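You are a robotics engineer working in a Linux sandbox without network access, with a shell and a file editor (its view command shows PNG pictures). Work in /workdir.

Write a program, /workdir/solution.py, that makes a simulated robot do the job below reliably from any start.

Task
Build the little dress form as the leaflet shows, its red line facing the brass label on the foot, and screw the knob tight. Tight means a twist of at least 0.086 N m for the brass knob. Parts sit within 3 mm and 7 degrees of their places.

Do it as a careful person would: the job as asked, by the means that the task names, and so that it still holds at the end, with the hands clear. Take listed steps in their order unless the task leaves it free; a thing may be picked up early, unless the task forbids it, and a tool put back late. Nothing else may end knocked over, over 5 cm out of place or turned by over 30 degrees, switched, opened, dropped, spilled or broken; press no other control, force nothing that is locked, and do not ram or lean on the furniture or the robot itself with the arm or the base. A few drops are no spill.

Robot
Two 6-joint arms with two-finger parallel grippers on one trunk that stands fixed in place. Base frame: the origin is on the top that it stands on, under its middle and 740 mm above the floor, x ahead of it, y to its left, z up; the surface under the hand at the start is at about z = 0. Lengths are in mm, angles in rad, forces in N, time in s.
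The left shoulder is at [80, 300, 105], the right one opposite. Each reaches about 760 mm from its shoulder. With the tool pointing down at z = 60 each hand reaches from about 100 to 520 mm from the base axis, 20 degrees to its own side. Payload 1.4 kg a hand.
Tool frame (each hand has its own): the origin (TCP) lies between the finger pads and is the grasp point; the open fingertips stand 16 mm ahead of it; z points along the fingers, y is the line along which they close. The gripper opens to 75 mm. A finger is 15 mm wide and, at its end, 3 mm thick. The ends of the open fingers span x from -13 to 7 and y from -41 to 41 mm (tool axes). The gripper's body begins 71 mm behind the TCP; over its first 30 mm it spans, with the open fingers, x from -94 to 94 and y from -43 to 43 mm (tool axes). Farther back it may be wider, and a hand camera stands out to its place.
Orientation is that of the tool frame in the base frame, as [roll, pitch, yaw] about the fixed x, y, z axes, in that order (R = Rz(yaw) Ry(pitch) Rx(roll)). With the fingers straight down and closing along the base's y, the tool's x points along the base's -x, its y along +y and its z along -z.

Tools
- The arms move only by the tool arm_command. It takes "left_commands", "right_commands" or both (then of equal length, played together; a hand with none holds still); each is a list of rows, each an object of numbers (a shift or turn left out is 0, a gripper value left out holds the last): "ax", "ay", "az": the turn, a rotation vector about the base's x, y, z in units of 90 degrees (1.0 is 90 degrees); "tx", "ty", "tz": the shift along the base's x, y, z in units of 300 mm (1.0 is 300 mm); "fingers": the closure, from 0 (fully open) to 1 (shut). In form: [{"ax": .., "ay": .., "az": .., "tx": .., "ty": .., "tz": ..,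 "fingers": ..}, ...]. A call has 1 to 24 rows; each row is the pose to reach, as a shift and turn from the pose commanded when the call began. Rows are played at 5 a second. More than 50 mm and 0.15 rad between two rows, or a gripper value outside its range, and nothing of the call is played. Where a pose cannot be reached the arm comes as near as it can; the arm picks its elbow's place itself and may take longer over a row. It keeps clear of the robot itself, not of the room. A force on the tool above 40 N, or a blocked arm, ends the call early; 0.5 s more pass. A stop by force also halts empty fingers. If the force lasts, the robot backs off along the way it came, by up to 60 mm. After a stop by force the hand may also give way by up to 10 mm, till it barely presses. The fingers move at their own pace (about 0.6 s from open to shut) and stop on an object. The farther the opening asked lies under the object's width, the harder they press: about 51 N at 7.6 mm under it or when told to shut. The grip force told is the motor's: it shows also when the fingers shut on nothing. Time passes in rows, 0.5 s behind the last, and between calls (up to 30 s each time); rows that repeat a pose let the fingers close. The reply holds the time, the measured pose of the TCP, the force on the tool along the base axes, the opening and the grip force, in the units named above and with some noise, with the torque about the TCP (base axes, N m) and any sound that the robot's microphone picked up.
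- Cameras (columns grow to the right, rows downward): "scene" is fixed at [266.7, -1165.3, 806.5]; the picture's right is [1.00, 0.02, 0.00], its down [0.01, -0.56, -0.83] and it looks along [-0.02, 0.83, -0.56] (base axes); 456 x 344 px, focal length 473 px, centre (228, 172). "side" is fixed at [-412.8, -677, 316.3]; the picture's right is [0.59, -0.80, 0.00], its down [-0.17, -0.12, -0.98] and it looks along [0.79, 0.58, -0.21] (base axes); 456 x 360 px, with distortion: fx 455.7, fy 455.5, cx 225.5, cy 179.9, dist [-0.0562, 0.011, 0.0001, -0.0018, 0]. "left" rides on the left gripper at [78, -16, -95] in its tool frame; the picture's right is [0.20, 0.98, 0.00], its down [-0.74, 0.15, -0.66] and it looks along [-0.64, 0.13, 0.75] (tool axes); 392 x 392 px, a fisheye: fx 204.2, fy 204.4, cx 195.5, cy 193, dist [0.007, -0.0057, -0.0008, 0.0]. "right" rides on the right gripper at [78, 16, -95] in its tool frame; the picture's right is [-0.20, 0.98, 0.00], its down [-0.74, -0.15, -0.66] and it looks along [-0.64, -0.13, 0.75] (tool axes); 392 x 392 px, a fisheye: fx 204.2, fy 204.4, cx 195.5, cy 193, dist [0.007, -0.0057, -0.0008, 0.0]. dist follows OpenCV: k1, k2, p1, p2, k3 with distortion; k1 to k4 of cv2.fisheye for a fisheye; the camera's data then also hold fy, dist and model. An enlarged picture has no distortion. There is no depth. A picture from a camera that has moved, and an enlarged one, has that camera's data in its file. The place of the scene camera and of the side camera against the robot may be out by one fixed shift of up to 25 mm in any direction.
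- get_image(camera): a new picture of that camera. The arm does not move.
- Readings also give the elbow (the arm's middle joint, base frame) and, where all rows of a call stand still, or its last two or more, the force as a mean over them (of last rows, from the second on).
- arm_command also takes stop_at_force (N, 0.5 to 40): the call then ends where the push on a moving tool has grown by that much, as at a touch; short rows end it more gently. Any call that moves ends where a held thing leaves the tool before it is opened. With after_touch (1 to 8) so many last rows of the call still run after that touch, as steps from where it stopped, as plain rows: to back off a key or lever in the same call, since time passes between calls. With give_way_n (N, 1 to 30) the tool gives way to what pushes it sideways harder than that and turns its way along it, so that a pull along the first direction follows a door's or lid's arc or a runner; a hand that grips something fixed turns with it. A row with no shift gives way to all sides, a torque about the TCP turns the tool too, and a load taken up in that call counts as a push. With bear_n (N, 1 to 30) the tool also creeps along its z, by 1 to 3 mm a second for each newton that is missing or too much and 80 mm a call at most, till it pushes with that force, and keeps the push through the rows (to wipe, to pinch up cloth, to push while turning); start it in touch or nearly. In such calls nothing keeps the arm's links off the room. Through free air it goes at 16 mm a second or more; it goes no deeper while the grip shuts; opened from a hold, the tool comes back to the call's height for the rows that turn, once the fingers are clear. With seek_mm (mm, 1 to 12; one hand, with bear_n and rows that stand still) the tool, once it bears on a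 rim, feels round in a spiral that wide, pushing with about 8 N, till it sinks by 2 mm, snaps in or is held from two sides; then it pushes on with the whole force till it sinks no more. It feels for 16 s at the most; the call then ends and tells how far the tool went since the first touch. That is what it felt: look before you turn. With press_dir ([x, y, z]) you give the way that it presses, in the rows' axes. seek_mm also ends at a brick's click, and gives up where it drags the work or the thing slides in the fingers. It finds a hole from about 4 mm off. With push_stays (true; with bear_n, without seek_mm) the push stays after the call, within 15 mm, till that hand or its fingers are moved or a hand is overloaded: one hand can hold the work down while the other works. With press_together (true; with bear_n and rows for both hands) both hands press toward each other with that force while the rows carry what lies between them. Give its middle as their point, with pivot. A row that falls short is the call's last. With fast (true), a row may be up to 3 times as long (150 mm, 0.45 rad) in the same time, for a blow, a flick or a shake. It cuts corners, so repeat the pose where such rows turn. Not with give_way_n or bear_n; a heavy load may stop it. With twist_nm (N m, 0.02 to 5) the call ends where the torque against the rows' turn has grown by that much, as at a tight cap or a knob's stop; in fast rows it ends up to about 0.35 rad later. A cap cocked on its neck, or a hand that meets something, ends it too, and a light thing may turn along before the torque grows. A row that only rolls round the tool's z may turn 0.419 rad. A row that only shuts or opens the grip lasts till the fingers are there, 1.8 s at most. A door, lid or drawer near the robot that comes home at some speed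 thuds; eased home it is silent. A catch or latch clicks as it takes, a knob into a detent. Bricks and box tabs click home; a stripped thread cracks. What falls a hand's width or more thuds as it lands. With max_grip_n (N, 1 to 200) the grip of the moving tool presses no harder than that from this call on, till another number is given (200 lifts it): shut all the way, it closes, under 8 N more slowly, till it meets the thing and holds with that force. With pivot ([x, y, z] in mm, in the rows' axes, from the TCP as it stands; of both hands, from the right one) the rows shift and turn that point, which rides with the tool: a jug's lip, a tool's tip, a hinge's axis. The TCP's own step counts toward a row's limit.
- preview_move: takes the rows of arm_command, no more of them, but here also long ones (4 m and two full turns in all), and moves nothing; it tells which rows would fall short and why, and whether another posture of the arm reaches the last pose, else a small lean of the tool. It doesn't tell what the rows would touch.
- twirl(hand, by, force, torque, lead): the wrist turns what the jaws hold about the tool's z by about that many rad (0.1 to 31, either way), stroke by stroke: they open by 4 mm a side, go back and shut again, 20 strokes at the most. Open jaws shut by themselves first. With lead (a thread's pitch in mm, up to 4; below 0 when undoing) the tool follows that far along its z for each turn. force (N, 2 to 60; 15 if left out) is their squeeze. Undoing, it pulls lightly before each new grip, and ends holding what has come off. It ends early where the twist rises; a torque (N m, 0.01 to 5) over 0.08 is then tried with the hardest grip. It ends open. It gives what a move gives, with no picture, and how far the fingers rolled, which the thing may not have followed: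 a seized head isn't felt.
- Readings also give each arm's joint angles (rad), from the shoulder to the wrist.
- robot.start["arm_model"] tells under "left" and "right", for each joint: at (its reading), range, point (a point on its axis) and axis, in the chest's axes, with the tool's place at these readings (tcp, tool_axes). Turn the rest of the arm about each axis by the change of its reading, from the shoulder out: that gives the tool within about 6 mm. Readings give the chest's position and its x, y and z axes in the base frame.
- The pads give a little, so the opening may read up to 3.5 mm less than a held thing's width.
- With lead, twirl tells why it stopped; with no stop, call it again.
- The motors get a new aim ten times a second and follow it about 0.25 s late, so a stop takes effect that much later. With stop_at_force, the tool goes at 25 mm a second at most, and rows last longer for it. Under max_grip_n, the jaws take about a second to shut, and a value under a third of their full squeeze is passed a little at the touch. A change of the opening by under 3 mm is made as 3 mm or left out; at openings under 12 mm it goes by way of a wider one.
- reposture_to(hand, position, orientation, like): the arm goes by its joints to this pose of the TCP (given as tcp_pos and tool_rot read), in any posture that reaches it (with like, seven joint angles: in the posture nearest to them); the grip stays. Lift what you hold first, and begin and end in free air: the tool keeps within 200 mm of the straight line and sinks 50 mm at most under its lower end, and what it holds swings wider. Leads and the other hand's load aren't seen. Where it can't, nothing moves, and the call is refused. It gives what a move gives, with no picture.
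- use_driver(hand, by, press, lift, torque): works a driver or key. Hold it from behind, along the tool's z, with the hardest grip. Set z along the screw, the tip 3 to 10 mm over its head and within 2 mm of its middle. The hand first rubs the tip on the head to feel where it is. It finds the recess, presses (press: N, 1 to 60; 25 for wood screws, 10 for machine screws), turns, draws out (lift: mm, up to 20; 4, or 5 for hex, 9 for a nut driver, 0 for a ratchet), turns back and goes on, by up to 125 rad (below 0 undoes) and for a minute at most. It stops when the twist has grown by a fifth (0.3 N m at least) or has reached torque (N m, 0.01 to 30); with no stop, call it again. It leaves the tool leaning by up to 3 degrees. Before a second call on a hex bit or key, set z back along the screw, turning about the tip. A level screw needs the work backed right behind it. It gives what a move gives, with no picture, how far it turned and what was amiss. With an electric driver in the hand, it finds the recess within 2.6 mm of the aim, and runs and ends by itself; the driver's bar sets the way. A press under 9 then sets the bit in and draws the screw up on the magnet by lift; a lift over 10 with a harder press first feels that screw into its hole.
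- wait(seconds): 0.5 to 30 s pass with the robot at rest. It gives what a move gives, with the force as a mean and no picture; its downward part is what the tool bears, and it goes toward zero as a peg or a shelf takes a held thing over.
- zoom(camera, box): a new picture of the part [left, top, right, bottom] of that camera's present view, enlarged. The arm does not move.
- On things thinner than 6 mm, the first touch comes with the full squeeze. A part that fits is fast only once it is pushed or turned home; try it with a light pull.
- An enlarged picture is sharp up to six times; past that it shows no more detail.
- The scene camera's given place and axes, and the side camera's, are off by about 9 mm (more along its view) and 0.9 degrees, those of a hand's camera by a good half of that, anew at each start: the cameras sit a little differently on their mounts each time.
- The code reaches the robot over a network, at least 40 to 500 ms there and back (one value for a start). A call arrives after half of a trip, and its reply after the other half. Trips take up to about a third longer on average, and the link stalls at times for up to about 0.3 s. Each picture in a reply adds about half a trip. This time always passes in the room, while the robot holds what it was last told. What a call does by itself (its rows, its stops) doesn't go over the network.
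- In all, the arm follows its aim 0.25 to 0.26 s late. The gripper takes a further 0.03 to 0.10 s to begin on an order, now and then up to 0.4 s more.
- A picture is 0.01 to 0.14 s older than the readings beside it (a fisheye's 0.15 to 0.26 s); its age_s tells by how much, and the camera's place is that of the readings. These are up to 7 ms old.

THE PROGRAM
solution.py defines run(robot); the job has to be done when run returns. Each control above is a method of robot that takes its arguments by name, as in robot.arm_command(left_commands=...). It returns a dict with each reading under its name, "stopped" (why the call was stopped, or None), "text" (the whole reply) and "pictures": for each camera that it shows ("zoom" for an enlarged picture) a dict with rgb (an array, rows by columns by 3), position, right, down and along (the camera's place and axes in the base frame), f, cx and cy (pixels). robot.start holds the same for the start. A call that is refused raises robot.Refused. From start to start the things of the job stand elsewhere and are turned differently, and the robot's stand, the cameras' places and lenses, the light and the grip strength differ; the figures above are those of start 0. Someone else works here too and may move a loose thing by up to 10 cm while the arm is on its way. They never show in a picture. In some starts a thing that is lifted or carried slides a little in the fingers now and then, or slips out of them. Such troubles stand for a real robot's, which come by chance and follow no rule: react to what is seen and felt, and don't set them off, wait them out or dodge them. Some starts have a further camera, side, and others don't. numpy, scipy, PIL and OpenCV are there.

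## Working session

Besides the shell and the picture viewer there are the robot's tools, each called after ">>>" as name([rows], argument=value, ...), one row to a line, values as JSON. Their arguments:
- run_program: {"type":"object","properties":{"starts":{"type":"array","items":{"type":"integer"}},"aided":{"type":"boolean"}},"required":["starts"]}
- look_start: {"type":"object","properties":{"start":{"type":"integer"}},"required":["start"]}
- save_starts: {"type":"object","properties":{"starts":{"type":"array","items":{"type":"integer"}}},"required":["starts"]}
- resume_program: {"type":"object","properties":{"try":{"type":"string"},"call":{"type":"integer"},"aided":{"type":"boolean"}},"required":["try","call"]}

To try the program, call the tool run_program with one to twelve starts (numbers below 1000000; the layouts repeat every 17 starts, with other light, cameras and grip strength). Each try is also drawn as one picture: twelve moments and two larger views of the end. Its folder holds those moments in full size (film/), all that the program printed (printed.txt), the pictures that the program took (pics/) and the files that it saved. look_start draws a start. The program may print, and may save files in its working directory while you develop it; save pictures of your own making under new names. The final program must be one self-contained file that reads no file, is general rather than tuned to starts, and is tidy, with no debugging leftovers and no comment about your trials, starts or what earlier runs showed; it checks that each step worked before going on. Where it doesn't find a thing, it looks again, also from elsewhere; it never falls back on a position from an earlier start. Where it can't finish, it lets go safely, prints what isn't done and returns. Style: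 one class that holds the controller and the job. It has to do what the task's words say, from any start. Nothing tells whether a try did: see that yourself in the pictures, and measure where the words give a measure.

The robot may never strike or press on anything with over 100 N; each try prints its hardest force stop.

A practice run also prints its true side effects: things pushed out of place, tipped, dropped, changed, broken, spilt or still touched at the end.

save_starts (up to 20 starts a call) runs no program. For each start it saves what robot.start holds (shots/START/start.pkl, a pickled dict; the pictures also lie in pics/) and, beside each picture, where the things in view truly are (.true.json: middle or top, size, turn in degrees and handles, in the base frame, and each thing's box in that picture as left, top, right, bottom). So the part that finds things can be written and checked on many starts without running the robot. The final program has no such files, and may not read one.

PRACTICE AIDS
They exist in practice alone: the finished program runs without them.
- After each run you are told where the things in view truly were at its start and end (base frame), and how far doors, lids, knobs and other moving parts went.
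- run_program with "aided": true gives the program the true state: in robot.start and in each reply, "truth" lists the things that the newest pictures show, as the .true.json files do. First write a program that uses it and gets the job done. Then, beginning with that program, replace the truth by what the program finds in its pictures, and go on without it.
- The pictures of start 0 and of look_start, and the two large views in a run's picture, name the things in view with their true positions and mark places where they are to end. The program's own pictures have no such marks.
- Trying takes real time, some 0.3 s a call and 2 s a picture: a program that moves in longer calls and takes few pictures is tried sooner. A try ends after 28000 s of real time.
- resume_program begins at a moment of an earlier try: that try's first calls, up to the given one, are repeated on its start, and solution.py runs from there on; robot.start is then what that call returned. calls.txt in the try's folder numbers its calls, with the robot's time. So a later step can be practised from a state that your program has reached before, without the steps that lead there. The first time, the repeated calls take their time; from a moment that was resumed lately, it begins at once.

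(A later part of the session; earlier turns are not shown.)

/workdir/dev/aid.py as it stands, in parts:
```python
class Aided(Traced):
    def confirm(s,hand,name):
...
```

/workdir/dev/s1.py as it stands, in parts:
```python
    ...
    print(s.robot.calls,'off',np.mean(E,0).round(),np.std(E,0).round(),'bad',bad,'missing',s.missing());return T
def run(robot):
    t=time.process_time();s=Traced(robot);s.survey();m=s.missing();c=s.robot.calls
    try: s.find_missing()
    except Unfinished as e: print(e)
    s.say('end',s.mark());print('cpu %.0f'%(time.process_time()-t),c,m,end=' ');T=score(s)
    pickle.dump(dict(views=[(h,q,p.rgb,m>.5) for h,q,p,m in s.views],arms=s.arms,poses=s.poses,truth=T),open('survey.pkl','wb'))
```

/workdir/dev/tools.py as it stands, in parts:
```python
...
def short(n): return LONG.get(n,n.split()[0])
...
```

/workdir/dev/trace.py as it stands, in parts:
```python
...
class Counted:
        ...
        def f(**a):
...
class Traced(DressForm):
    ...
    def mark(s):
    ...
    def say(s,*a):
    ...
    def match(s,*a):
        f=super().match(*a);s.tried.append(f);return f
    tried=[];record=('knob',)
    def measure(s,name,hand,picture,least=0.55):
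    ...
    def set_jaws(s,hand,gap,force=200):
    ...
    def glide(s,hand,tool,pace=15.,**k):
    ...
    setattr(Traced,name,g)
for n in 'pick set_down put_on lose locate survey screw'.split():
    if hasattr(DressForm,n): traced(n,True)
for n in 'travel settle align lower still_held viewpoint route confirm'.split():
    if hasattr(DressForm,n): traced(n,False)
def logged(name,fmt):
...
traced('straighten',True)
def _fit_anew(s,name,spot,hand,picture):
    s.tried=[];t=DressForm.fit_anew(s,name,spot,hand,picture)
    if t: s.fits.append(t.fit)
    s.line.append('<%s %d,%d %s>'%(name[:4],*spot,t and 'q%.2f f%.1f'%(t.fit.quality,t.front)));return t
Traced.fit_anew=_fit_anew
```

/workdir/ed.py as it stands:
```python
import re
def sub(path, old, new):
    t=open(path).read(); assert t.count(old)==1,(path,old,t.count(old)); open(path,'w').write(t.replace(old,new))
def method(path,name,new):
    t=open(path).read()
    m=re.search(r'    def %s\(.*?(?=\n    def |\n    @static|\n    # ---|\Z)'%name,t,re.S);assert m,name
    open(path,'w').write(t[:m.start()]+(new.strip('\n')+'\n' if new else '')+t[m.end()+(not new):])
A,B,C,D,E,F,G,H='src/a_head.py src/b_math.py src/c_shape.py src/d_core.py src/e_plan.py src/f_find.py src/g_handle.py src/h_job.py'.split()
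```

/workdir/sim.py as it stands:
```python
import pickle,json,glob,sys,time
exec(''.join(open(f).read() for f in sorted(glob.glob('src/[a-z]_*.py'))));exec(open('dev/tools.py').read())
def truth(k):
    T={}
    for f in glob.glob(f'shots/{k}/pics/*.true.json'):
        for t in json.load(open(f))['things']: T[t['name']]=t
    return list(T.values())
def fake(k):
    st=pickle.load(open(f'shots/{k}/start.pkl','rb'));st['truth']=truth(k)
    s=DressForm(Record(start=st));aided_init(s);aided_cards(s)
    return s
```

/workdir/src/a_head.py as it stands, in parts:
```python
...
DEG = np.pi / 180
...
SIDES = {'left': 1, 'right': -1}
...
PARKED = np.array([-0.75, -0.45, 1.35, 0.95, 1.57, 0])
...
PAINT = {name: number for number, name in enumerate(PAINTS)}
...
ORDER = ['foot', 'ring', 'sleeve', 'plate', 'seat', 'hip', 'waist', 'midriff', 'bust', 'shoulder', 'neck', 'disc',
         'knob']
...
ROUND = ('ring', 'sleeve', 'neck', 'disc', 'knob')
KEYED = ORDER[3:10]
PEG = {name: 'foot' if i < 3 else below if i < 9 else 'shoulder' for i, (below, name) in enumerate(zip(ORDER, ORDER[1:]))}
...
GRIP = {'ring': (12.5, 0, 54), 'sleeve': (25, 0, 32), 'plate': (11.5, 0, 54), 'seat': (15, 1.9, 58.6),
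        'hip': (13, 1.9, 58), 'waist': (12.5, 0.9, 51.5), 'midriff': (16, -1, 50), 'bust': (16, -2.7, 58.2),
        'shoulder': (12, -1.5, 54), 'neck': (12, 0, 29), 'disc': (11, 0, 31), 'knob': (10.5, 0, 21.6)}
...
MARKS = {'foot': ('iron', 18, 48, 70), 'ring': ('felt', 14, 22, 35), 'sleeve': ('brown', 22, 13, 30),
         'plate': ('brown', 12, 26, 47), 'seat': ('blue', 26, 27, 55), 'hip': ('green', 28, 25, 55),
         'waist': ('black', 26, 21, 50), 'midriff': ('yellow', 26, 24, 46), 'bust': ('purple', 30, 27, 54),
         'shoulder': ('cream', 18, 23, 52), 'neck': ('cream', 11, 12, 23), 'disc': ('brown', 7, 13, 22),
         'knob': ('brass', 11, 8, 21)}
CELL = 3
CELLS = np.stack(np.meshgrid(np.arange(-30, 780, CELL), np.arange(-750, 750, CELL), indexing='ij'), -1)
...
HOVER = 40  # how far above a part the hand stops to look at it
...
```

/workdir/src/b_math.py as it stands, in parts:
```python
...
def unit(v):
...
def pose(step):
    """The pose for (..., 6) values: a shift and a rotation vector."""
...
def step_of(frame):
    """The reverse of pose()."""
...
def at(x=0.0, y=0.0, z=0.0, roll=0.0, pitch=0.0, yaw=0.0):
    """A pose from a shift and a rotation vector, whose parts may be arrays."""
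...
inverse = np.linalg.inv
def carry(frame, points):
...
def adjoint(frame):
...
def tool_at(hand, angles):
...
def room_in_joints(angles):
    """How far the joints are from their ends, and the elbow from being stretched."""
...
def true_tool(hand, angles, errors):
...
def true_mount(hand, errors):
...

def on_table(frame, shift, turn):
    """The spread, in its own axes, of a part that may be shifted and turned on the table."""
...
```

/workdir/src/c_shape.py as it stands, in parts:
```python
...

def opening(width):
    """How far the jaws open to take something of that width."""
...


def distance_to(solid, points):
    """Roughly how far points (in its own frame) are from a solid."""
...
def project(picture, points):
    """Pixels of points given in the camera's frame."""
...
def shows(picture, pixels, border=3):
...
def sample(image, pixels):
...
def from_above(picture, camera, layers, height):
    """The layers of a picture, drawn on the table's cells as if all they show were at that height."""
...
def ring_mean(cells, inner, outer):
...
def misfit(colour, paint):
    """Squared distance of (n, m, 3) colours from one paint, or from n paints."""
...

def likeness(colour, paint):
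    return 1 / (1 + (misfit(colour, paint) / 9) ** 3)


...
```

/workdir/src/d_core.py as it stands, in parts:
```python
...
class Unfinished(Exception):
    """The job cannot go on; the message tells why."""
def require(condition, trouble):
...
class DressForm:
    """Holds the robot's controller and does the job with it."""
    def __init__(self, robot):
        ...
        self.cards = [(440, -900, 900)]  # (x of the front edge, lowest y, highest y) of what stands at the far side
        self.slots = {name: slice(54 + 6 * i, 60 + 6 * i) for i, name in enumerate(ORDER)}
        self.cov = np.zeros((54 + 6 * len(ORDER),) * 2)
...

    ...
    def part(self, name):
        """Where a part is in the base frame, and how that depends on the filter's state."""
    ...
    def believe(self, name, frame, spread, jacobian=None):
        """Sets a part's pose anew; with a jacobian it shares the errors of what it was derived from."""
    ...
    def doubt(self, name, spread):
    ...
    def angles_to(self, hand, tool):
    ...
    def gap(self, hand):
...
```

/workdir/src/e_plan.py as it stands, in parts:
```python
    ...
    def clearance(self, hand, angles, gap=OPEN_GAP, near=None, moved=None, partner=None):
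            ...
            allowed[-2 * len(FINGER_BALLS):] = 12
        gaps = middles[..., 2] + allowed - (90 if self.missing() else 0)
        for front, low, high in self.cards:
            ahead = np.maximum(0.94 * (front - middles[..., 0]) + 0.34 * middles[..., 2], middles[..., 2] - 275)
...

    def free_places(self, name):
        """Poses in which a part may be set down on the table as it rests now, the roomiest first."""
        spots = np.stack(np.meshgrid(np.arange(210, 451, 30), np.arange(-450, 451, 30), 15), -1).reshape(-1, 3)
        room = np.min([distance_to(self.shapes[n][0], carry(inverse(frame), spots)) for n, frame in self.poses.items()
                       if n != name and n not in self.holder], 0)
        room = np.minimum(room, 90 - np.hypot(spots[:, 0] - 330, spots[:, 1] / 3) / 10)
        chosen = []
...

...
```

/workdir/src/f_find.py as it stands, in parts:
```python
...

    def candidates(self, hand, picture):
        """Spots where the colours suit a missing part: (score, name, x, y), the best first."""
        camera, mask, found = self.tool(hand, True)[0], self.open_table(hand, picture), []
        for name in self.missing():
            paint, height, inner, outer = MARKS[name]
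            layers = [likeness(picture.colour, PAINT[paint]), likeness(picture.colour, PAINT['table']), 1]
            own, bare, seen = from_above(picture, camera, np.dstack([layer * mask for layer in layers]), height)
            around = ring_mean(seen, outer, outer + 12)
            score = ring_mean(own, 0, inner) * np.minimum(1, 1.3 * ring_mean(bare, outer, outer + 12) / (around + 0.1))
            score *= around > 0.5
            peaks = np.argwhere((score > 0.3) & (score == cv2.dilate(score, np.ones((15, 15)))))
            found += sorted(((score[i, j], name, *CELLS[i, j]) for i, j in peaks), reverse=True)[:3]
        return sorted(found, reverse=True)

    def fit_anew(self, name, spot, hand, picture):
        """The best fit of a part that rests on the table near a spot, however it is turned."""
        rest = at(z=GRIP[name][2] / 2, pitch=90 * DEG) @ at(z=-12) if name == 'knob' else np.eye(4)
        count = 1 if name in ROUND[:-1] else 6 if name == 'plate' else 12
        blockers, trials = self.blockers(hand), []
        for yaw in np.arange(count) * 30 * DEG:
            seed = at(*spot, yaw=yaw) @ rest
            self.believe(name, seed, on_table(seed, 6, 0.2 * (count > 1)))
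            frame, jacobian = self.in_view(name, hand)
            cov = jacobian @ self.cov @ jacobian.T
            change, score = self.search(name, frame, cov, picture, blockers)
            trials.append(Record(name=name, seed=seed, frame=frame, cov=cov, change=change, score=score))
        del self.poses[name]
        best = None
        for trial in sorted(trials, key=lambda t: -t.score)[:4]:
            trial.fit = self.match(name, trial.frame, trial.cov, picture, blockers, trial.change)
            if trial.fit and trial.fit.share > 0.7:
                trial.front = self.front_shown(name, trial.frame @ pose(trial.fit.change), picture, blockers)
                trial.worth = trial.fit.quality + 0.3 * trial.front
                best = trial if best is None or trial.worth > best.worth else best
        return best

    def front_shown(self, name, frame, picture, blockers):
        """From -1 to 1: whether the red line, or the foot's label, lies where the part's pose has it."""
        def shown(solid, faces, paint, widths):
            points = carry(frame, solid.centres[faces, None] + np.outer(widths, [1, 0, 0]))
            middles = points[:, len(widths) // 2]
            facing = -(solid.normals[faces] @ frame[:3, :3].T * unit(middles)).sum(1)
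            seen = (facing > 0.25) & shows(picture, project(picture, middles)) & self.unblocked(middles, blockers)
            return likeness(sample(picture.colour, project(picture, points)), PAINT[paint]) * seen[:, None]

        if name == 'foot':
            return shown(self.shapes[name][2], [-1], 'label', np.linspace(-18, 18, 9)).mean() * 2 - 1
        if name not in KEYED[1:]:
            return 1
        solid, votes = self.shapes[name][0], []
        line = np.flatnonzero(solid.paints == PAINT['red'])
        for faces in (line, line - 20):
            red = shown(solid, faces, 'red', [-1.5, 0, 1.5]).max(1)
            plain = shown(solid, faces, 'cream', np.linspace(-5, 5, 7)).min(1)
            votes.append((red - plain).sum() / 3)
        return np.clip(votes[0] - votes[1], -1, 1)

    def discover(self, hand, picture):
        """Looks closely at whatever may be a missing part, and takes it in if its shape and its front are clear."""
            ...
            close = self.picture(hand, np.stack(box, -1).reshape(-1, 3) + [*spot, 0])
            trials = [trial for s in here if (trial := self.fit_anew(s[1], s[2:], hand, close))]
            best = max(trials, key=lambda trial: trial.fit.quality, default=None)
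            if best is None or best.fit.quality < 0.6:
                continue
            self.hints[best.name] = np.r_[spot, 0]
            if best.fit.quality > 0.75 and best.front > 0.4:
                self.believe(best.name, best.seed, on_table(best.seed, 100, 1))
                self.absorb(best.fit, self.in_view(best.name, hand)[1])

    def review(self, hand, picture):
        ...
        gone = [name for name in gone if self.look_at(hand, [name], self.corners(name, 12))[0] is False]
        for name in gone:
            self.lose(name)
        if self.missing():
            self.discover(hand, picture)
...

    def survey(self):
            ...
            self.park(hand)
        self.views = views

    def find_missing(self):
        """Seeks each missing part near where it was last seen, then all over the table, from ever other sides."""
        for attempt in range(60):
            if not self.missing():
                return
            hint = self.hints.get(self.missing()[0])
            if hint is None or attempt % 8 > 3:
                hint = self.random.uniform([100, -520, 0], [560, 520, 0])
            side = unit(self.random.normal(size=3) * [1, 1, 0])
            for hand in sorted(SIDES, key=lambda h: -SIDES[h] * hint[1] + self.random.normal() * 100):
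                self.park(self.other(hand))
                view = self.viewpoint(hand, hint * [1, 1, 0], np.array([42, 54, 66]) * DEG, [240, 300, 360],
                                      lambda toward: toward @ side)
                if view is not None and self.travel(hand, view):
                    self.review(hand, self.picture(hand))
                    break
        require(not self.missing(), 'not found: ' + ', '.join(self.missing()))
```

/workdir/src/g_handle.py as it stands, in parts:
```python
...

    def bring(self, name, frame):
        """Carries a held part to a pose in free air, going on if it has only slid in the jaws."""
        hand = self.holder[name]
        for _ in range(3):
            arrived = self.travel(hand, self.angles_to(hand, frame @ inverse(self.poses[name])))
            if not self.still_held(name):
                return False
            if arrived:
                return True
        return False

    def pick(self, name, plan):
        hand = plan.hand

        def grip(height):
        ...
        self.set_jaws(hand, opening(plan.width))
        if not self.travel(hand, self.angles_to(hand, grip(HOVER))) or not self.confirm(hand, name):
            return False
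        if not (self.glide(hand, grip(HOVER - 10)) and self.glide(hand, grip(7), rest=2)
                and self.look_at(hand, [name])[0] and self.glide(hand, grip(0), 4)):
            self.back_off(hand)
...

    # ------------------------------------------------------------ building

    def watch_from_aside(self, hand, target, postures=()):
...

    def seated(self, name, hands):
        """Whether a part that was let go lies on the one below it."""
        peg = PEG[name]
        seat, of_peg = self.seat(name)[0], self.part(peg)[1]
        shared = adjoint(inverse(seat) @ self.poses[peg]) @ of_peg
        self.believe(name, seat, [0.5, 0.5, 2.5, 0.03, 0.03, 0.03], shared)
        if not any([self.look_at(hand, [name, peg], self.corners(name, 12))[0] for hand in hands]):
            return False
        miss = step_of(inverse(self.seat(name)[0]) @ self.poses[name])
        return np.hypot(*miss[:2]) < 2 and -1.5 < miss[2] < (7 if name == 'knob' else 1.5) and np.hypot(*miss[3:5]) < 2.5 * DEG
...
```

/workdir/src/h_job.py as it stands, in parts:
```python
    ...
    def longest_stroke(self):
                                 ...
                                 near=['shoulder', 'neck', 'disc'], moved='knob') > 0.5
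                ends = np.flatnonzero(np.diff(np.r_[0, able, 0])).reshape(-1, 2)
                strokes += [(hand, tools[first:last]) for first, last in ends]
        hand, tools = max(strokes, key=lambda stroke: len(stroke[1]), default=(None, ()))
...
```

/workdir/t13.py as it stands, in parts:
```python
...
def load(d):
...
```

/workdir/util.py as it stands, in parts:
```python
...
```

```bash
cd /workdir; python - <<'E'
from ed import *
method(F,'candidates','''
    def candidates(self, hand, picture):
        """Spots where a missing part's paint shows amid the table's: (score, name, x, y), the best first."""
        camera, mask, found = self.tool(hand, True)[0], self.open_table(hand, picture), []
        near = np.hypot(np.linalg.norm(CELLS - camera[:2, 3], axis=-1), camera[2, 3]) < 500
        table = likeness(picture.colour, PAINT['table'], 5)
        for name in self.missing():
            paint, height, inner, outer = MARKS[name]
            layers = np.dstack([likeness(picture.colour, PAINT[paint]) * (1 - table) * mask, table * mask, mask])
            own, bare, seen = from_above(picture, camera, layers, height)
            own, bare, seen = ring_mean(own, 0, inner), ring_mean(bare, outer, outer + 12), ring_mean(seen, outer, outer + 12)
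            bare /= seen + 0.01
            score = own * np.minimum(bare, 0.8) * (near & (own > 0.45) & (seen > 0.4))
            peaks = (score > 0) & (score == cv2.dilate(score, np.ones((15, 15))))
            peaks &= bare > (0.6 if len(self.missing()) > 2 else 0.4)
            found += sorted(((score[i, j], name, *CELLS[i, j]) for i, j in np.argwhere(peaks)), reverse=True)[:3]
        return sorted(found, reverse=True)
''')
sub(C,"""def likeness(colour, paint):
    return 1 / (1 + (misfit(colour, paint) / 9) ** 3)""","""def likeness(colour, paint, limit=9):
    return 1 / (1 + (misfit(colour, paint) / limit) ** 3)""")
method(F,'fit_anew','''
    def fit_anew(self, name, spot, hand, picture):
        """The best fit of a part that rests on the table near a spot, and whether it tells the part's front."""
        blockers = self.blockers(hand)

        def trial(seed, turn):
            self.believe(name, seed, on_table(seed, 6, turn))
            frame, jacobian = self.in_view(name, hand)
            del self.poses[name]
            return Record(name=name, seed=seed, frame=frame, cov=jacobian @ self.cov @ jacobian.T)

        def judged(t, change):
            t.fit = self.match(name, t.frame, t.cov, picture, blockers, change)
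            t.quality = t.fit.quality if t.fit and t.fit.share > 0.7 else 0
            t.front = t.quality and self.front_shown(name, t.frame @ pose(t.fit.change), picture, blockers)
            t.worth = t.quality + 0.3 * t.front
            return t

        trials = [trial(at(*spot) @ rest, 0.2) for rest in resting_poses(name)]
        found = sorted(((t, *self.search(name, t.frame, t.cov, picture, blockers, 400)) for t in trials), key=lambda f: -f[2])
        best = max((judged(t, change) for t, change, _ in found[:3]), key=lambda t: t.worth)
        best.clear = best.front > 0.2 or name not in ['foot'] + KEYED[1:]
        if name in KEYED[1:] and best.quality > 0.5:
            flip = at(y=2 * self.shapes[name][0].middle[1], yaw=np.pi)
            change = step_of(inverse(flip) @ pose(best.fit.change) @ flip)
            rival, best = sorted([best, judged(trial(best.seed @ flip, 0.2), change)], key=lambda t: t.worth)
            best.clear = best.worth > rival.worth + 0.15 and best.front > -0.1
        return best
''')
method(F,'front_shown','''
    def front_shown(self, name, frame, picture, blockers):
        """From -1 to 1: whether the red line, or the foot's label, lies where the part's pose has it."""
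        def colours(solid, faces, across):
            points = carry(frame, solid.centres[faces, None] + np.outer(across, [1, 0, 0]))
            middles = points[:, len(across) // 2]
            facing = -(solid.normals[faces] @ frame[:3, :3].T * unit(middles)).sum(1)
            seen = (facing > 0.2) & shows(picture, project(picture, middles)) & self.unblocked(middles, blockers)
            return sample(picture.colour, project(picture, points))[seen]

        if name == 'foot':
            return likeness(colours(self.shapes[name][2], [-1], np.arange(-20, 21, 5)), PAINT['label']).sum() / 4.5 - 1
        if name not in KEYED[1:]:
            return 0
        solid, votes = self.shapes[name][0], []
        line = np.flatnonzero((solid.paints == PAINT['red']) & (np.roll(solid.paints, 1) == PAINT['cream']))
        for faces in (line, line - 20):
            green = colours(solid, faces, np.arange(-7, 8))[..., 2]
            contrast = np.sort(green)[:, 7] - green[:, 4:11].min(1)
            votes.append(((contrast - 0.13) / 0.08).clip(-1, 1).sum() / 2)
        return np.clip(votes[0] - votes[1], -1, 1)
''')
sub(F,"""            trials = [trial for s in here if (trial := self.fit_anew(s[1], s[2:], hand, close))]
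            best = max(trials, key=lambda trial: trial.fit.quality, default=None)
            if best is None or best.fit.quality < 0.6:
                continue
            self.hints[best.name] = np.r_[spot, 0]
            if best.fit.quality > 0.75 and best.front > 0.4:
                self.believe(best.name, best.seed, on_table(best.seed, 100, 1))
                self.absorb(best.fit, self.in_view(best.name, hand)[1])
""","""            best = max((self.fit_anew(s[1], s[2:], hand, close) for s in here), key=lambda trial: trial.quality)
            if best.quality > 0.7:
                self.hints[best.name] = np.r_[spot, 0]
            if best.quality > 0.8 and best.clear:
                self.believe(best.name, best.seed, on_table(best.seed, 100, 1))
                self.absorb(best.fit, self.in_view(best.name, hand)[1])
                for name in self.built[1:] if best.name == 'foot' else ():
                    self.expect_seated(name)
""")
sub(F,"""        for name in gone:
            self.lose(name)
""","""        gone = [name for name in gone if name != 'foot' or len(self.built) < 4]
        for name in gone:
            self.lose(name)
""")
sub(F,"""        self.views = views
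""","""        self.views = views
        self.map_table(views)

    def map_table(self, views):
        \"\"\"Finds the cards and the side wall: they hide the table's top in all the wide pictures.\"\"\"
        layers = 0
        for hand, angles, picture, mask in views:
            camera = true_tool(hand, angles, self.arms[hand].errors) @ true_mount(hand, self.arms[hand].errors)
            layers += from_above(picture, camera, np.dstack([likeness(picture.colour, PAINT['table']) * mask, mask]), 0)
        hidden, xs, ys = layers[0] < 0.55 * layers[1], CELLS[:, 0, 0], CELLS[0, :, 1]
        beside = hidden[(xs > 60) & (xs < 420)].mean(0) > 0.7
        self.wall = ys[beside & (ys > 450)].min(initial=ys[-1])
        deep = cv2.erode(np.uint8(hidden), np.ones((150 // CELL, 1)), anchor=(0, 0)) > 0
        fronts = np.where(deep & ~beside & (xs[:, None] > 380), xs[:, None], 999).min(0)
        self.cards = []
        for first, last in runs_of(fronts < 680):
            if last - first > 60 // CELL:
                pieces = np.array_split(np.arange(first, last), (last - first) * CELL // 100 + 1)
                self.cards += [(fronts[piece].min() - 5, ys[piece[0]] - 3, ys[piece[-1]] + 3) for piece in pieces]
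""")
sub(B,"def on_table(","""def runs_of(flags):
    \"\"\"The first index of each run of true flags, and the one after its last.\"\"\"
    return np.flatnonzero(np.diff(np.r_[0, flags, 0])).reshape(-1, 2)


def on_table(""")
sub(H,"""                ends = np.flatnonzero(np.diff(np.r_[0, able, 0])).reshape(-1, 2)
                strokes += [(hand, tools[first:last]) for first, last in ends]""","""                strokes += [(hand, tools[first:last]) for first, last in runs_of(able)]""")
sub(C,"def opening(",'''def resting_poses(name):
    """Poses about a spot on the table from which to start fitting a part."""
    turns = at(yaw=np.arange(0, 360 if name in ('foot', 'knob') else 180, 30) * DEG)
    if name == 'knob':
        return [*turns @ at(z=GRIP[name][2] / 2, pitch=90 * DEG) @ at(z=-12), np.eye(4)]
    return turns[:1] if name in ROUND else turns


def opening(''')
sub(D,"        self.slots =","        self.wall = 600  # y of the wall on the left\n        self.slots =")
sub(E,"        gaps = middles[..., 2] + allowed - (90 if self.missing() else 0)\n","""        floor = 90 if self.missing() and self.tool(hand)[0][2, 3] > 140 else 0
        gaps = np.minimum(middles[..., 2] + allowed - floor, self.wall - middles[..., 1])
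""")
method(E,'travel','''
    def move(self, hand, goal):
        way = self.route(hand, goal) if room_in_joints(goal) > 0.01 else None
        return way is not None and self.follow(hand, way, rest=2)

    def rise(self, hand, tool):
        """Moves to a pose, raised over all that stands on the table if the arm reaches that high."""
        return any(self.move(hand, self.angles_to(hand, at(z=max(0, height - tool[2, 3])) @ tool))
                   for height in (150, 115, 0))

    def travel(self, hand, goal):
        """Moves to these readings; a low tool goes up first if it has far to go."""
        tool = self.tool(hand)[0]
        if tool[2, 3] < 130 and np.linalg.norm((tool_at(hand, goal) - tool)[:2, 3]) > 70:
            self.rise(hand, tool)
        return self.move(hand, goal)

    def approach(self, hand, tool):
        """Travels to a pose from high above it, after a look whether anything has been moved."""
        if self.tool(hand)[0][2, 3] < 130:
            self.rise(hand, self.tool(hand)[0])
        return (self.rise(hand, tool) and self.review(hand, self.picture(hand))
                and self.move(hand, self.angles_to(hand, tool)))
''')
sub(G,"        del self.poses[name]\n","        for lost in self.built if name == 'foot' else [name]:\n            del self.poses[lost]\n")
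method(G,'bring','''
    def bring(self, name, frame):
        """Carries a held part to a pose in free air, going on if it has only slid in the jaws."""
        hand = self.holder[name]
        for _ in range(3):
            around = {n: f[:2, 3] for n, f in self.poses.items() if n != name}
            arrived = self.approach(hand, frame @ inverse(self.poses[name]))
            if not self.still_held(name) or any(n not in self.poses or np.hypot(*(self.poses[n][:2, 3] - xy)) > 15
                                                for n, xy in around.items()):
                return False
            if arrived:
                return True
        return False
''')
sub(G,"""        if not self.travel(hand, self.angles_to(hand, grip(HOVER))) or not self.confirm(hand, name):
            return False
""","""        if not (self.approach(hand, grip(HOVER)) and self.confirm(hand, name)):
            return False
""")
sub(G,"""                and self.look_at(hand, [name])[0] and self.glide(hand, grip(0), 4)):""","""                and self.confirm(hand, name) and self.glide(hand, grip(0), 4)):""")
sub(G,"    def pick(",'''    def confirm(self, hand, name):
        """Measures a loose part closely; it is given up as lost if it is not near where it was."""
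        for shift in (0.5, 5):
            self.doubt(name, on_table(self.poses[name], shift, shift / 50))
            if self.look_at(hand, [name], self.corners(name, 5 + shift))[0]:
                return True
        self.lose(name)
        return False

    def pick(''')
sub(G,"    # ------------------------------------------------------------ building\n",'''    def put_aside(self, name, wished):
        """Sets a held part down where it is wished, or else in a free place that the hand reaches."""
        hand = self.holder[name]
        places = np.array([place for place in wished if self.room_at(name, place[:3, 3]) > MARKS[name][2] + 12]
                          + list(self.free_places(name)))
        places = (places[:, None] @ at(yaw=np.arange(0, 360 if name in ROUND else 1, 15) * DEG)).reshape(-1, 4, 4)
        scores = self.rate(hand, places @ inverse(self.poses[name]), [0, HOVER], opening(self.gap(hand)), near=[])
        require(scores.max() > 0, f'there is no place to set the {name} down')
        return self.set_down(name, places[np.argmax(np.minimum(scores, 0.4))])

    # ------------------------------------------------------------ building
''')
sub(E,"    def free_places(",'''    def room_at(self, name, spots):
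        """How far spots are from the other parts on the table."""
        return np.min([distance_to(self.shapes[n][0], carry(inverse(frame), np.atleast_2d(spots)))
                       for n, frame in self.poses.items() if n != name and n not in self.holder], 0)

    def free_places(''')
sub(E,"""        room = np.min([distance_to(self.shapes[n][0], carry(inverse(frame), spots)) for n, frame in self.poses.items()
                       if n != name and n not in self.holder], 0)
        room = np.minimum(room, 90""","""        room = np.minimum(self.room_at(name, spots), 90""")
sub(G,'''    def seated(self, name, hands):
        """Whether a part that was let go lies on the one below it."""
        peg = PEG[name]
        seat, of_peg = self.seat(name)[0], self.part(peg)[1]
        shared = adjoint(inverse(seat) @ self.poses[peg]) @ of_peg
        self.believe(name, seat, [0.5, 0.5, 2.5, 0.03, 0.03, 0.03], shared)
        if not any([self.look_at(hand, [name, peg], self.corners(name, 12))[0] for hand in hands]):
            return False
''','''    def expect_seated(self, name):
        seat, (peg, of_peg) = self.seat(name)[0], self.part(PEG[name])
        self.believe(name, seat, [0.5, 0.5, 2.5, 0.03, 0.03, 0.03], adjoint(inverse(seat) @ peg) @ of_peg)

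    def seated(self, name, hands):
        """Whether a part that was let go lies on the one below it."""
        self.expect_seated(name)
        for spread in (0, 1):
            self.doubt(name, spread * np.array([3, 3, 12, 0.12, 0.12, 0.1]))
            if any([self.look_at(hand, [name, PEG[name]], self.corners(name, 12 + 20 * spread))[0] for hand in hands]):
                break
        else:
            self.lose(name)
            return False
''')
open(H,'a').write('''
    # ------------------------------------------------------------ the job

    def add(self, name):
        """Takes a part from the table and sets it on the stack; after a failed step it starts anew."""
        places = []
        for _ in range(12):
            self.find_missing()
            if name in self.holder:
                self.put_aside(name, places)
                continue
            plan = self.plan(name)
            require(plan, f'neither hand can bring the {name} to the stack')
            places = [place for place in (plan.place, self.poses[name]) if place is not None and place[2, 3] < 15]
            if self.pick(name, plan) and plan.place is None and self.put_on(name):
                self.built.append(name)
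                return
        raise Unfinished(f'the {name} does not go on')

    def build(self):
        if not self.poses:
            self.survey()
        for name in ORDER[len(self.built):]:
            self.add(name)
        hand, tools = self.longest_stroke()
        self.screw(hand, tools)
        self.straighten(hand, tools)

    def withdraw(self):
        """Sets down whatever is still held, and takes both hands out of the way."""
        for name in list(self.holder):
            self.put_aside(name, [])
        for hand in SIDES:
            if hand not in self.holder.values():
                self.set_jaws(hand, opening(self.gap(hand)))
                if self.clearance(hand, self.arms[hand].angles[None], self.gap(hand))[0] < 20:
                    self.back_off(hand)
                self.park(hand)
''')
open('src/z_run.py','w').write('''

def run(robot):
    job = DressForm(robot)
    for step in (job.build, job.withdraw):
        try:
            step()
        except (Unfinished, robot.Refused) as trouble:
            left = [name for name in ORDER if name not in job.built]
            print(f'Not done: {trouble}.', f'Not on the stack: {", ".join(left)}.' if left else '')
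''')
t=open('dev/trace.py').read()
t=t.replace("""    if t: s.fits.append(t.fit)
    s.line.append('<%s %d,%d %s>'%(name[:4],*spot,t and 'q%.2f f%.1f'%(t.fit.quality,t.front)));return t""","""    if t.quality>.5: s.fits.append(t.fit)
    s.line.append('<%s %d,%d q%.2f f%.1f%s>'%(name[:4],*spot,t.quality,t.front,'' if t.clear else '?'));return t""").replace("record=('knob',)","record=()")
t=t.replace("'pick set_down put_on lose locate survey screw'","'pick set_down put_on lose survey screw'").replace("'travel settle align","'move settle align")
t+='''logged('map_table',lambda s,r,a,k:[s.wall,np.array(s.cards).tolist()])
'''
open('dev/trace.py','w').write(t)
open('dev/full.py','w').write('''
def run(robot):
    s=Traced(robot);t=time.process_time()
    for step in (s.build,s.withdraw):
        try: step()
        except (Unfinished,robot.Refused) as e: print('NOT DONE',e);s.say('NOT DONE',e)
    s.say('end',s.mark(),'cpu %d'%(time.process_time()-t))
''')
E
python - <<'E'
from t13 import *
for d in sorted(glob.glob('runs/033_*')):
    s,D,V=load(d);s.map_table(V);print(s.wall,np.array(s.cards).tolist())
    print(np.round(fake(int(d.split('start')[1])).cards).astype(int).tolist())
m,r=s.balls('left',PARKED);print((m[:,1]+r).max(),tool_at('left',PARKED)[:3,3])
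E
```

```text
621 [[574, -441, -339], [574, -342, -240], [580, -243, -141], [553, 39, 129], [553, 126, 216], [556, 213, 303], [556, 300, 387], [556, 384, 471], [562, 468, 555]]
[[560, 366, 471], [559, 261, 366], [557, 156, 261], [555, 51, 156], [581, -218, -159], [578, -278, -218], [575, -338, -278], [572, -398, -338]]
747 [[553, -192, -102], [559, -105, -18], [565, -21, 66], [556, 204, 300], [556, 297, 390], [553, 387, 480], [553, 477, 570], [553, 567, 660], [574, 657, 750]]
[[568, 534, 639], [568, 429, 534], [569, 324, 429], [569, 219, 324], [570, -2, 58], [563, -62, -2], [557, -121, -62], [551, -181, -121]]
678 [[565, -357, -258], [565, -261, -162], [565, -165, -69], [547, 93, 186], [547, 183, 273], [550, 270, 360], [550, 357, 447], [550, 444, 534], [562, 531, 621]]
[[554, 418, 523], [553, 313, 418], [551, 208, 313], [549, 103, 208], [566, -144, -84], [565, -204, -144], [564, -264, -204], [563, -324, -264]]
535.608112664657 [263.98 489.85 433.49]
```

```bash
cd /workdir; python - <<'E'
from ed import *
sub(F,"layers[0] < 0.55 * layers[1]","layers[0] < 0.42 * layers[1]")
sub(H,"""            if self.pick(name, plan) and plan.place is None and self.put_on(name):
                self.built.append(name)
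                return
""","""            if not self.pick(name, plan):
                continue
            if plan.place is not None:
                self.set_down(name, plan.place)
            elif self.put_on(name):
                self.built.append(name)
                return
""")
open('dev/full.py','w').write('''
def truths(s):
    return {short(t['name']):t for cam in ('scene',) for t in s.robot.get_image(camera=cam).get('truth',[])}
class Full(Traced):
    def lose(s,name):
        t=truths(s).get(name);s.say('TRUE',name,'held' if name in s.holder else '',s.part(name)[0][:3,3],t and (t['centre'],t['yaw'],'tilt',t['tilt']));super().lose(name)
def run(robot):
    s=Full(robot);t=time.process_time()
    for step in (s.build,s.withdraw):
        try: step()
        except (Unfinished,robot.Refused) as e: print('NOT DONE',e);s.say('NOT DONE',e)
    s.say('end',s.mark(),'cpu %d'%(time.process_time()-t))
''')
E
./mk dev/tools.py dev/trace.py dev/full.py; python -c "
exec(open('solution.py').read().split('import pickle')[0])"
```

```text
(no output)
```

>>> run_program(starts=[1,2,4,5,6,7], aided=true)

```text
start 1: the program crashed; ended at 154 s after 96 calls; force stops 0; side effects: none; picture: runs/034_start1/film.png
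truly, at the start (base frame, mm): iron foot middle [261.0, 35.0, 42.0], turned -140.0 degrees; felt ring middle [528.0, 95.0, 9.0], turned -1.0 degrees; turned sleeve middle [250.0, 184.0, 18.0], turned -48.0 degrees; oval plate middle [228.0, -146.0, 11.0], turned -134.0 degrees; seat section middle [381.0, 430.0, 18.0], turned -6.0 degrees; hip section middle [471.0, -51.0, 19.0], turned 40.0 degrees; waist section middle [434.0, 177.0, 18.0], turned -107.0 degrees; midriff section middle [152.0, -297.0, 18.0], turned 78.0 degrees; bust section middle [328.0, 192.0, 20.0], turned 77.0 degrees; shoulder section middle [419.0, 68.0, 36.0], turned 152.0 degrees; neck section middle [242.0, 334.0, 9.0], turned 20.0 degrees; neck disc middle [392.0, 361.0, 5.0], turned -14.0 degrees; brass knob middle [381.0, -77.0, 11.0], turned 53.0 degrees; leaflet middle [633.0, 379.0, 133.0], turned -85.0 degrees; figure card middle [649.0, -138.0, 120.0], turned -99.0 degrees
truly, at the end (base frame, mm): iron foot middle [261.0, 35.0, 42.0], turned -140.0 degrees; felt ring middle [262.0, 35.0, 29.0], turned -30.0 degrees; turned sleeve middle [250.0, 184.0, 18.0], turned -48.0 degrees; oval plate middle [228.0, -146.0, 11.0], turned -134.0 degrees; seat section middle [381.0, 430.0, 18.0], turned -6.0 degrees; hip section middle [471.0, -51.0, 19.0], turned 40.0 degrees; waist section middle [434.0, 177.0, 18.0], turned -107.0 degrees; midriff section middle [152.0, -297.0, 18.0], turned 78.0 degrees; bust section middle [328.0, 192.0, 20.0], turned 77.0 degrees; shoulder section middle [419.0, 68.0, 36.0], turned 152.0 degrees; neck section middle [242.0, 334.0, 9.0], turned 20.0 degrees; neck disc middle [392.0, 361.0, 5.0], turned -14.0 degrees; brass knob middle [381.0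, -77.0, 11.0], turned 53.0 degrees; figure card middle [649.0, -138.0, 120.0], turned -99.0 degrees
Traceback (most recent call last):
  File "solution.py", line 1817, in run
    try: step()
         ~~~~^^
  File "solution.py", line 1630, in build
    self.add(name)
    ~~~~~~~~^^^^^^
  File "solution.py", line 1614, in add
    plan = self.plan(name)
  File "solution.py", line 1776, in plan
    m=s.mark();p=super().plan(name)
                 ~~~~~~~~~~~~^^^^^^
  File "solution.py", line 1065, in plan
    grasps, frame = self.grasps(name), self.poses[name]
                    ~~~~~~~~~~~^^^^^^
  File "solution.py", line 1019, in grasps
    worth *= np.where(tilt < -45, 0.55, 1) * (1 - 0.002 * np.abs(tilt - (70 if name == 'knob' else 33)))
numpy._core._exceptions._UFuncOutputCastingError: Cannot cast ufunc 'multiply' output from dtype('float64') to dtype('int64') with casting rule 'same_kind'

start 2: the program crashed; ended at 138 s after 102 calls; force stops 0; side effects: none; picture: runs/034_start2/film.png
truly, at the start (base frame, mm): iron foot middle [324.0, 233.0, 42.0], turned -167.0 degrees; felt ring middle [382.0, 5.0, 9.0], turned 169.0 degrees; turned sleeve middle [426.0, 113.0, 18.0], turned 175.0 degrees; oval plate middle [180.0, -22.0, 11.0], turned -76.0 degrees; seat section middle [360.0, 421.0, 18.0], turned -158.0 degrees; hip section middle [422.0, -152.0, 19.0], turned -18.0 degrees; waist section middle [462.0, 279.0, 18.0], turned -83.0 degrees; midriff section middle [270.0, -158.0, 18.0], turned -13.0 degrees; bust section middle [237.0, 367.0, 20.0], turned -4.0 degrees; shoulder section middle [256.0, -251.0, 36.0], turned -14.0 degrees; neck section middle [211.0, 87.0, 9.0], turned -103.0 degrees; neck disc middle [198.0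, 214.0, 5.0], turned 35.0 degrees; brass knob middle [481.0, 144.0, 11.0], turned -117.0 degrees; figure card middle [595.0, -188.0, 120.0], turned -93.0 degrees; leaflet middle [643.0, 451.0, 133.0], turned -92.0 degrees
truly, at the end (base frame, mm): iron foot middle [324.0, 233.0, 42.0], turned -167.0 degrees; felt ring middle [325.0, 233.0, 29.0], turned -164.0 degrees; turned sleeve middle [426.0, 113.0, 18.0], turned 175.0 degrees; oval plate middle [180.0, -22.0, 11.0], turned -76.0 degrees; seat section middle [360.0, 421.0, 18.0], turned -158.0 degrees; hip section middle [422.0, -152.0, 19.0], turned -18.0 degrees; waist section middle [462.0, 279.0, 18.0], turned -83.0 degrees; midriff section middle [270.0, -158.0, 18.0], turned -13.0 degrees; bust section middle [237.0, 367.0, 20.0], turned -4.0 degrees; shoulder section middle [256.0, -251.0, 36.0], turned -14.0 degrees; neck section middle [211.0, 87.0, 9.0], turned -103.0 degrees; neck disc middle [198.0, 214.0, 5.0], turned 35.0 degrees; brass knob middle [481.0, 144.0, 11.0], turned -117.0 degrees; figure card middle [595.0, -188.0, 120.0], turned -93.0 degrees; leaflet middle [643.0, 451.0, 133.0], turned -92.0 degrees
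Traceback (most recent call last):
  File "solution.py", line 1817, in run
    try: step()
         ~~~~^^
  File "solution.py", line 1630, in build
    self.add(name)
    ~~~~~~~~^^^^^^
  File "solution.py", line 1614, in add
    plan = self.plan(name)
  File "solution.py", line 1776, in plan
    m=s.mark();p=super().plan(name)
                 ~~~~~~~~~~~~^^^^^^
  File "solution.py", line 1065, in plan
    grasps, frame = self.grasps(name), self.poses[name]
                    ~~~~~~~~~~~^^^^^^
  File "solution.py", line 1019, in grasps
    worth *= np.where(tilt < -45, 0.55, 1) * (1 - 0.002 * np.abs(tilt - (70 if name == 'knob' else 33)))
numpy._core._exceptions._UFuncOutputCastingError: Cannot cast ufunc 'multiply' output from dtype('float64') to dtype('int64') with casting rule 'same_kind'

start 4: the program ran to its end; ended at 374 s after 278 calls; force stops 0; side effects: none; picture: runs/034_start4/film.png
truly, at the start (base frame, mm): iron foot middle [407.0, 90.0, 42.0], turned 19.0 degrees; felt ring middle [147.0, 117.0, 9.0], turned -154.0 degrees; turned sleeve middle [151.0, 285.0, 18.0], turned 150.0 degrees; oval plate middle [277.0, -310.0, 11.0], turned -59.0 degrees; seat section middle [306.0, 466.0, 18.0], turned -7.0 degrees; hip section middle [422.0, -250.0, 19.0], turned 178.0 degrees; waist section middle [314.0, 335.0, 18.0], turned 41.0 degrees; midriff section middle [267.0, -198.0, 18.0], turned 110.0 degrees; bust section middle [255.0, 191.0, 20.0], turned -88.0 degrees; shoulder section middle [281.0, -68.0, 36.0], turned -16.0 degrees; neck section middle [236.0, 18.0, 9.0], turned 104.0 degrees; neck disc middle [121.0, 450.0, 5.0], turned 112.0 degrees; brass knob middle [181.0, -111.0, 11.0], turned -153.0 degrees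; leaflet middle [613.0, 392.0, 133.0], turned -88.0 degrees; figure card middle [625.0, -128.0, 120.0], turned -90.0 degrees
truly, at the end (base frame, mm): iron foot middle [407.0, 90.0, 42.0], turned 19.0 degrees; felt ring middle [147.0, 115.0, 9.0], turned -130.0 degrees; turned sleeve middle [151.0, 285.0, 18.0], turned 150.0 degrees; oval plate middle [277.0, -310.0, 11.0], turned -59.0 degrees; seat section middle [306.0, 466.0, 18.0], turned -7.0 degrees; hip section middle [422.0, -250.0, 19.0], turned 178.0 degrees; waist section middle [314.0, 335.0, 18.0], turned 41.0 degrees; midriff section middle [267.0, -198.0, 18.0], turned 110.0 degrees; bust section middle [255.0, 191.0, 20.0], turned -88.0 degrees; shoulder section middle [281.0, -68.0, 36.0], turned -16.0 degrees; neck section middle [236.0, 18.0, 9.0], turned 104.0 degrees; neck disc middle [121.0, 450.0, 5.0], turned 112.0 degrees; brass knob middle [181.0, -111.0, 11.0], turned -153.0 degrees; figure card middle [625.0, -128.0, 120.0], turned -90.0 degrees; leaflet middle [613.0, 392.0, 133.0], turned -88.0 degrees
NOT DONE there is no place to set the ring down
NOT DONE there is no place to set the ring down

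start 5: the program crashed; ended at 153 s after 105 calls; force stops 0; side effects: none; picture: runs/034_start5/film.png
truly, at the start (base frame, mm): iron foot middle [440.0, -38.0, 42.0], turned -46.0 degrees; felt ring middle [194.0, -282.0, 9.0], turned -102.0 degrees; turned sleeve middle [135.0, 182.0, 18.0], turned -23.0 degrees; oval plate middle [159.0, -116.0, 11.0], turned -134.0 degrees; seat section middle [299.0, 393.0, 18.0], turned 83.0 degrees; hip section middle [601.0, -390.0, 19.0], turned -168.0 degrees; waist section middle [445.0, 163.0, 18.0], turned -65.0 degrees; midriff section middle [429.0, -223.0, 18.0], turned 180.0 degrees; bust section middle [330.0, 254.0, 20.0], turned -43.0 degrees; shoulder section middle [244.0, 116.0, 36.0], turned -145.0 degrees; neck section middle [279.0, -73.0, 9.0], turned -85.0 degrees; neck disc middle [332.0, 134.0, 5.0], turned 148.0 degrees; brass knob middle [481.0, -310.0, 11.0], turned 143.0 degrees; leaflet middle [649.0, 311.0, 133.0], turned -91.0 degrees; figure card middle [654.0, -206.0, 120.0], turned -91.0 degrees
truly, at the end (base frame, mm): iron foot middle [440.0, -38.0, 42.0], turned -46.0 degrees; felt ring middle [441.0, -38.0, 29.0], turned -23.0 degrees; turned sleeve middle [135.0, 182.0, 18.0], turned -23.0 degrees; oval plate middle [159.0, -116.0, 11.0], turned -134.0 degrees; seat section middle [299.0, 393.0, 18.0], turned 83.0 degrees; hip section middle [601.0, -390.0, 19.0], turned -168.0 degrees; waist section middle [445.0, 163.0, 18.0], turned -65.0 degrees; midriff section middle [429.0, -223.0, 18.0], turned 180.0 degrees; bust section middle [330.0, 254.0, 20.0], turned -43.0 degrees; shoulder section middle [244.0, 116.0, 36.0], turned -145.0 degrees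; neck section middle [279.0, -73.0, 9.0], turned -85.0 degrees; neck disc middle [332.0, 134.0, 5.0], turned 148.0 degrees; brass knob middle [481.0, -310.0, 11.0], turned 143.0 degrees; figure card middle [654.0, -206.0, 120.0], turned -91.0 degrees; leaflet middle [649.0, 311.0, 133.0], turned -91.0 degrees
Traceback (most recent call last):
  File "solution.py", line 1817, in run
    try: step()
         ~~~~^^
  File "solution.py", line 1630, in build
    self.add(name)
    ~~~~~~~~^^^^^^
  File "solution.py", line 1614, in add
    plan = self.plan(name)
  File "solution.py", line 1776, in plan
    m=s.mark();p=super().plan(name)
                 ~~~~~~~~~~~~^^^^^^
  File "solution.py", line 1065, in plan
    grasps, frame = self.grasps(name), self.poses[name]
                    ~~~~~~~~~~~^^^^^^
  File "solution.py", line 1019, in grasps
    worth *= np.where(tilt < -45, 0.55, 1) * (1 - 0.002 * np.abs(tilt - (70 if name == 'knob' else 33)))
numpy._core._exceptions._UFuncOutputCastingError: Cannot cast ufunc 'multiply' output from dtype('float64') to dtype('int64') with casting rule 'same_kind'

start 6: the program crashed; ended at 160 s after 120 calls; force stops 0; side effects: none; picture: runs/034_start6/film.png
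truly, at the start (base frame, mm): iron foot middle [185.0, 157.0, 42.0], turned -109.0 degrees; felt ring middle [450.0, -308.0, 9.0], turned 133.0 degrees; turned sleeve middle [338.0, 217.0, 18.0], turned -93.0 degrees; oval plate middle [404.0, 91.0, 11.0], turned 40.0 degrees; seat section middle [486.0, 369.0, 18.0], turned 82.0 degrees; hip section middle [411.0, -23.0, 19.0], turned 135.0 degrees; waist section middle [564.0, 42.0, 18.0], turned 160.0 degrees; midriff section middle [333.0, -195.0, 18.0], turned 159.0 degrees; bust section middle [415.0, 519.0, 20.0], turned -153.0 degrees; shoulder section middle [166.0, -152.0, 36.0], turned -78.0 degrees; neck section middle [314.0, 66.0, 9.0], turned -23.0 degrees; neck disc middle [206.0, 315.0, 5.0], turned 23.0 degrees; brass knob middle [385.0, 236.0, 11.0], turned 5.0 degrees; leaflet middle [661.0, 441.0, 133.0], turned -90.0 degrees; figure card middle [668.0, -138.0, 120.0], turned -93.0 degrees
truly, at the end (base frame, mm): iron foot middle [185.0, 157.0, 42.0], turned -109.0 degrees; felt ring middle [186.0, 158.0, 29.0], turned -146.0 degrees; turned sleeve middle [338.0, 217.0, 18.0], turned -93.0 degrees; oval plate middle [404.0, 91.0, 11.0], turned 40.0 degrees; seat section middle [486.0, 369.0, 18.0], turned 82.0 degrees; hip section middle [411.0, -23.0, 19.0], turned 135.0 degrees; waist section middle [564.0, 42.0, 18.0], turned 160.0 degrees; midriff section middle [333.0, -195.0, 18.0], turned 159.0 degrees; bust section middle [415.0, 519.0, 20.0], turned -153.0 degrees; shoulder section middle [166.0, -152.0, 36.0], turned -78.0 degrees; neck section middle [314.0, 66.0, 9.0], turned -23.0 degrees; neck disc middle [206.0, 315.0, 5.0], turned 23.0 degrees; brass knob middle [385.0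, 236.0, 11.0], turned 5.0 degrees; leaflet middle [661.0, 441.0, 133.0], turned -90.0 degrees
Traceback (most recent call last):
  File "solution.py", line 1817, in run
    try: step()
         ~~~~^^
  File "solution.py", line 1630, in build
    self.add(name)
    ~~~~~~~~^^^^^^
  File "solution.py", line 1614, in add
    plan = self.plan(name)
  File "solution.py", line 1776, in plan
    m=s.mark();p=super().plan(name)
                 ~~~~~~~~~~~~^^^^^^
  File "solution.py", line 1065, in plan
    grasps, frame = self.grasps(name), self.poses[name]
                    ~~~~~~~~~~~^^^^^^
  File "solution.py", line 1019, in grasps
    worth *= np.where(tilt < -45, 0.55, 1) * (1 - 0.002 * np.abs(tilt - (70 if name == 'knob' else 33)))
numpy._core._exceptions._UFuncOutputCastingError: Cannot cast ufunc 'multiply' output from dtype('float64') to dtype('int64') with casting rule 'same_kind'

start 7: the program crashed; ended at 227 s after 166 calls; force stops 0; side effects: none; picture: runs/034_start7/film.png
truly, at the start (base frame, mm): iron foot middle [379.0, 25.0, 42.0], turned 87.0 degrees; felt ring middle [518.0, 48.0, 9.0], turned -86.0 degrees; turned sleeve middle [196.0, 271.0, 18.0], turned 68.0 degrees; oval plate middle [227.0, -35.0, 11.0], turned 61.0 degrees; seat section middle [502.0, 158.0, 18.0], turned 81.0 degrees; hip section middle [451.0, -325.0, 19.0], turned 23.0 degrees; waist section middle [236.0, 106.0, 18.0], turned -147.0 degrees; midriff section middle [81.0, -141.0, 18.0], turned -165.0 degrees; bust section middle [336.0, 485.0, 20.0], turned -116.0 degrees; shoulder section middle [357.0, -220.0, 36.0], turned -91.0 degrees; neck section middle [428.0, 244.0, 9.0], turned -142.0 degrees; neck disc middle [364.0, 206.0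, 5.0], turned -179.0 degrees; brass knob middle [460.0, -110.0, 11.0], turned -17.0 degrees; leaflet middle [654.0, 346.0, 133.0], turned -91.0 degrees; figure card middle [640.0, -158.0, 120.0], turned -88.0 degrees
truly, at the end (base frame, mm): iron foot middle [379.0, 25.0, 42.0], turned 87.0 degrees; felt ring middle [379.0, 24.0, 29.0], turned -84.0 degrees; turned sleeve middle [196.0, 271.0, 18.0], turned 68.0 degrees; oval plate middle [227.0, -35.0, 11.0], turned 61.0 degrees; seat section middle [502.0, 158.0, 18.0], turned 81.0 degrees; hip section middle [451.0, -325.0, 19.0], turned 23.0 degrees; waist section middle [236.0, 106.0, 18.0], turned -147.0 degrees; midriff section middle [81.0, -141.0, 18.0], turned -165.0 degrees; bust section middle [336.0, 485.0, 20.0], turned -116.0 degrees; shoulder section middle [357.0, -220.0, 36.0], turned -91.0 degrees; neck section middle [428.0, 244.0, 9.0], turned -142.0 degrees; neck disc middle [364.0, 206.0, 5.0], turned -179.0 degrees; brass knob middle [460.0, -110.0, 11.0], turned -17.0 degrees; figure card middle [640.0, -158.0, 120.0], turned -88.0 degrees; leaflet middle [654.0, 346.0, 133.0], turned -91.0 degrees
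Traceback (most recent call last):
  File "solution.py", line 1817, in run
    try: step()
         ~~~~^^
  File "solution.py", line 1630, in build
    self.add(name)
    ~~~~~~~~^^^^^^
  File "solution.py", line 1614, in add
    plan = self.plan(name)
  File "solution.py", line 1776, in plan
    m=s.mark();p=super().plan(name)
                 ~~~~~~~~~~~~^^^^^^
  File "solution.py", line 1065, in plan
    grasps, frame = self.grasps(name), self.poses[name]
                    ~~~~~~~~~~~^^^^^^
  File "solution.py", line 1019, in grasps
    worth *= np.where(tilt < -45, 0.55, 1) * (1 - 0.002 * np.abs(tilt - (70 if name == 'knob' else 33)))
numpy._core._exceptions._UFuncOutputCastingError: Cannot cast ufunc 'multiply' output from dtype('float64') to dtype('int64') with casting rule 'same_kind'
```

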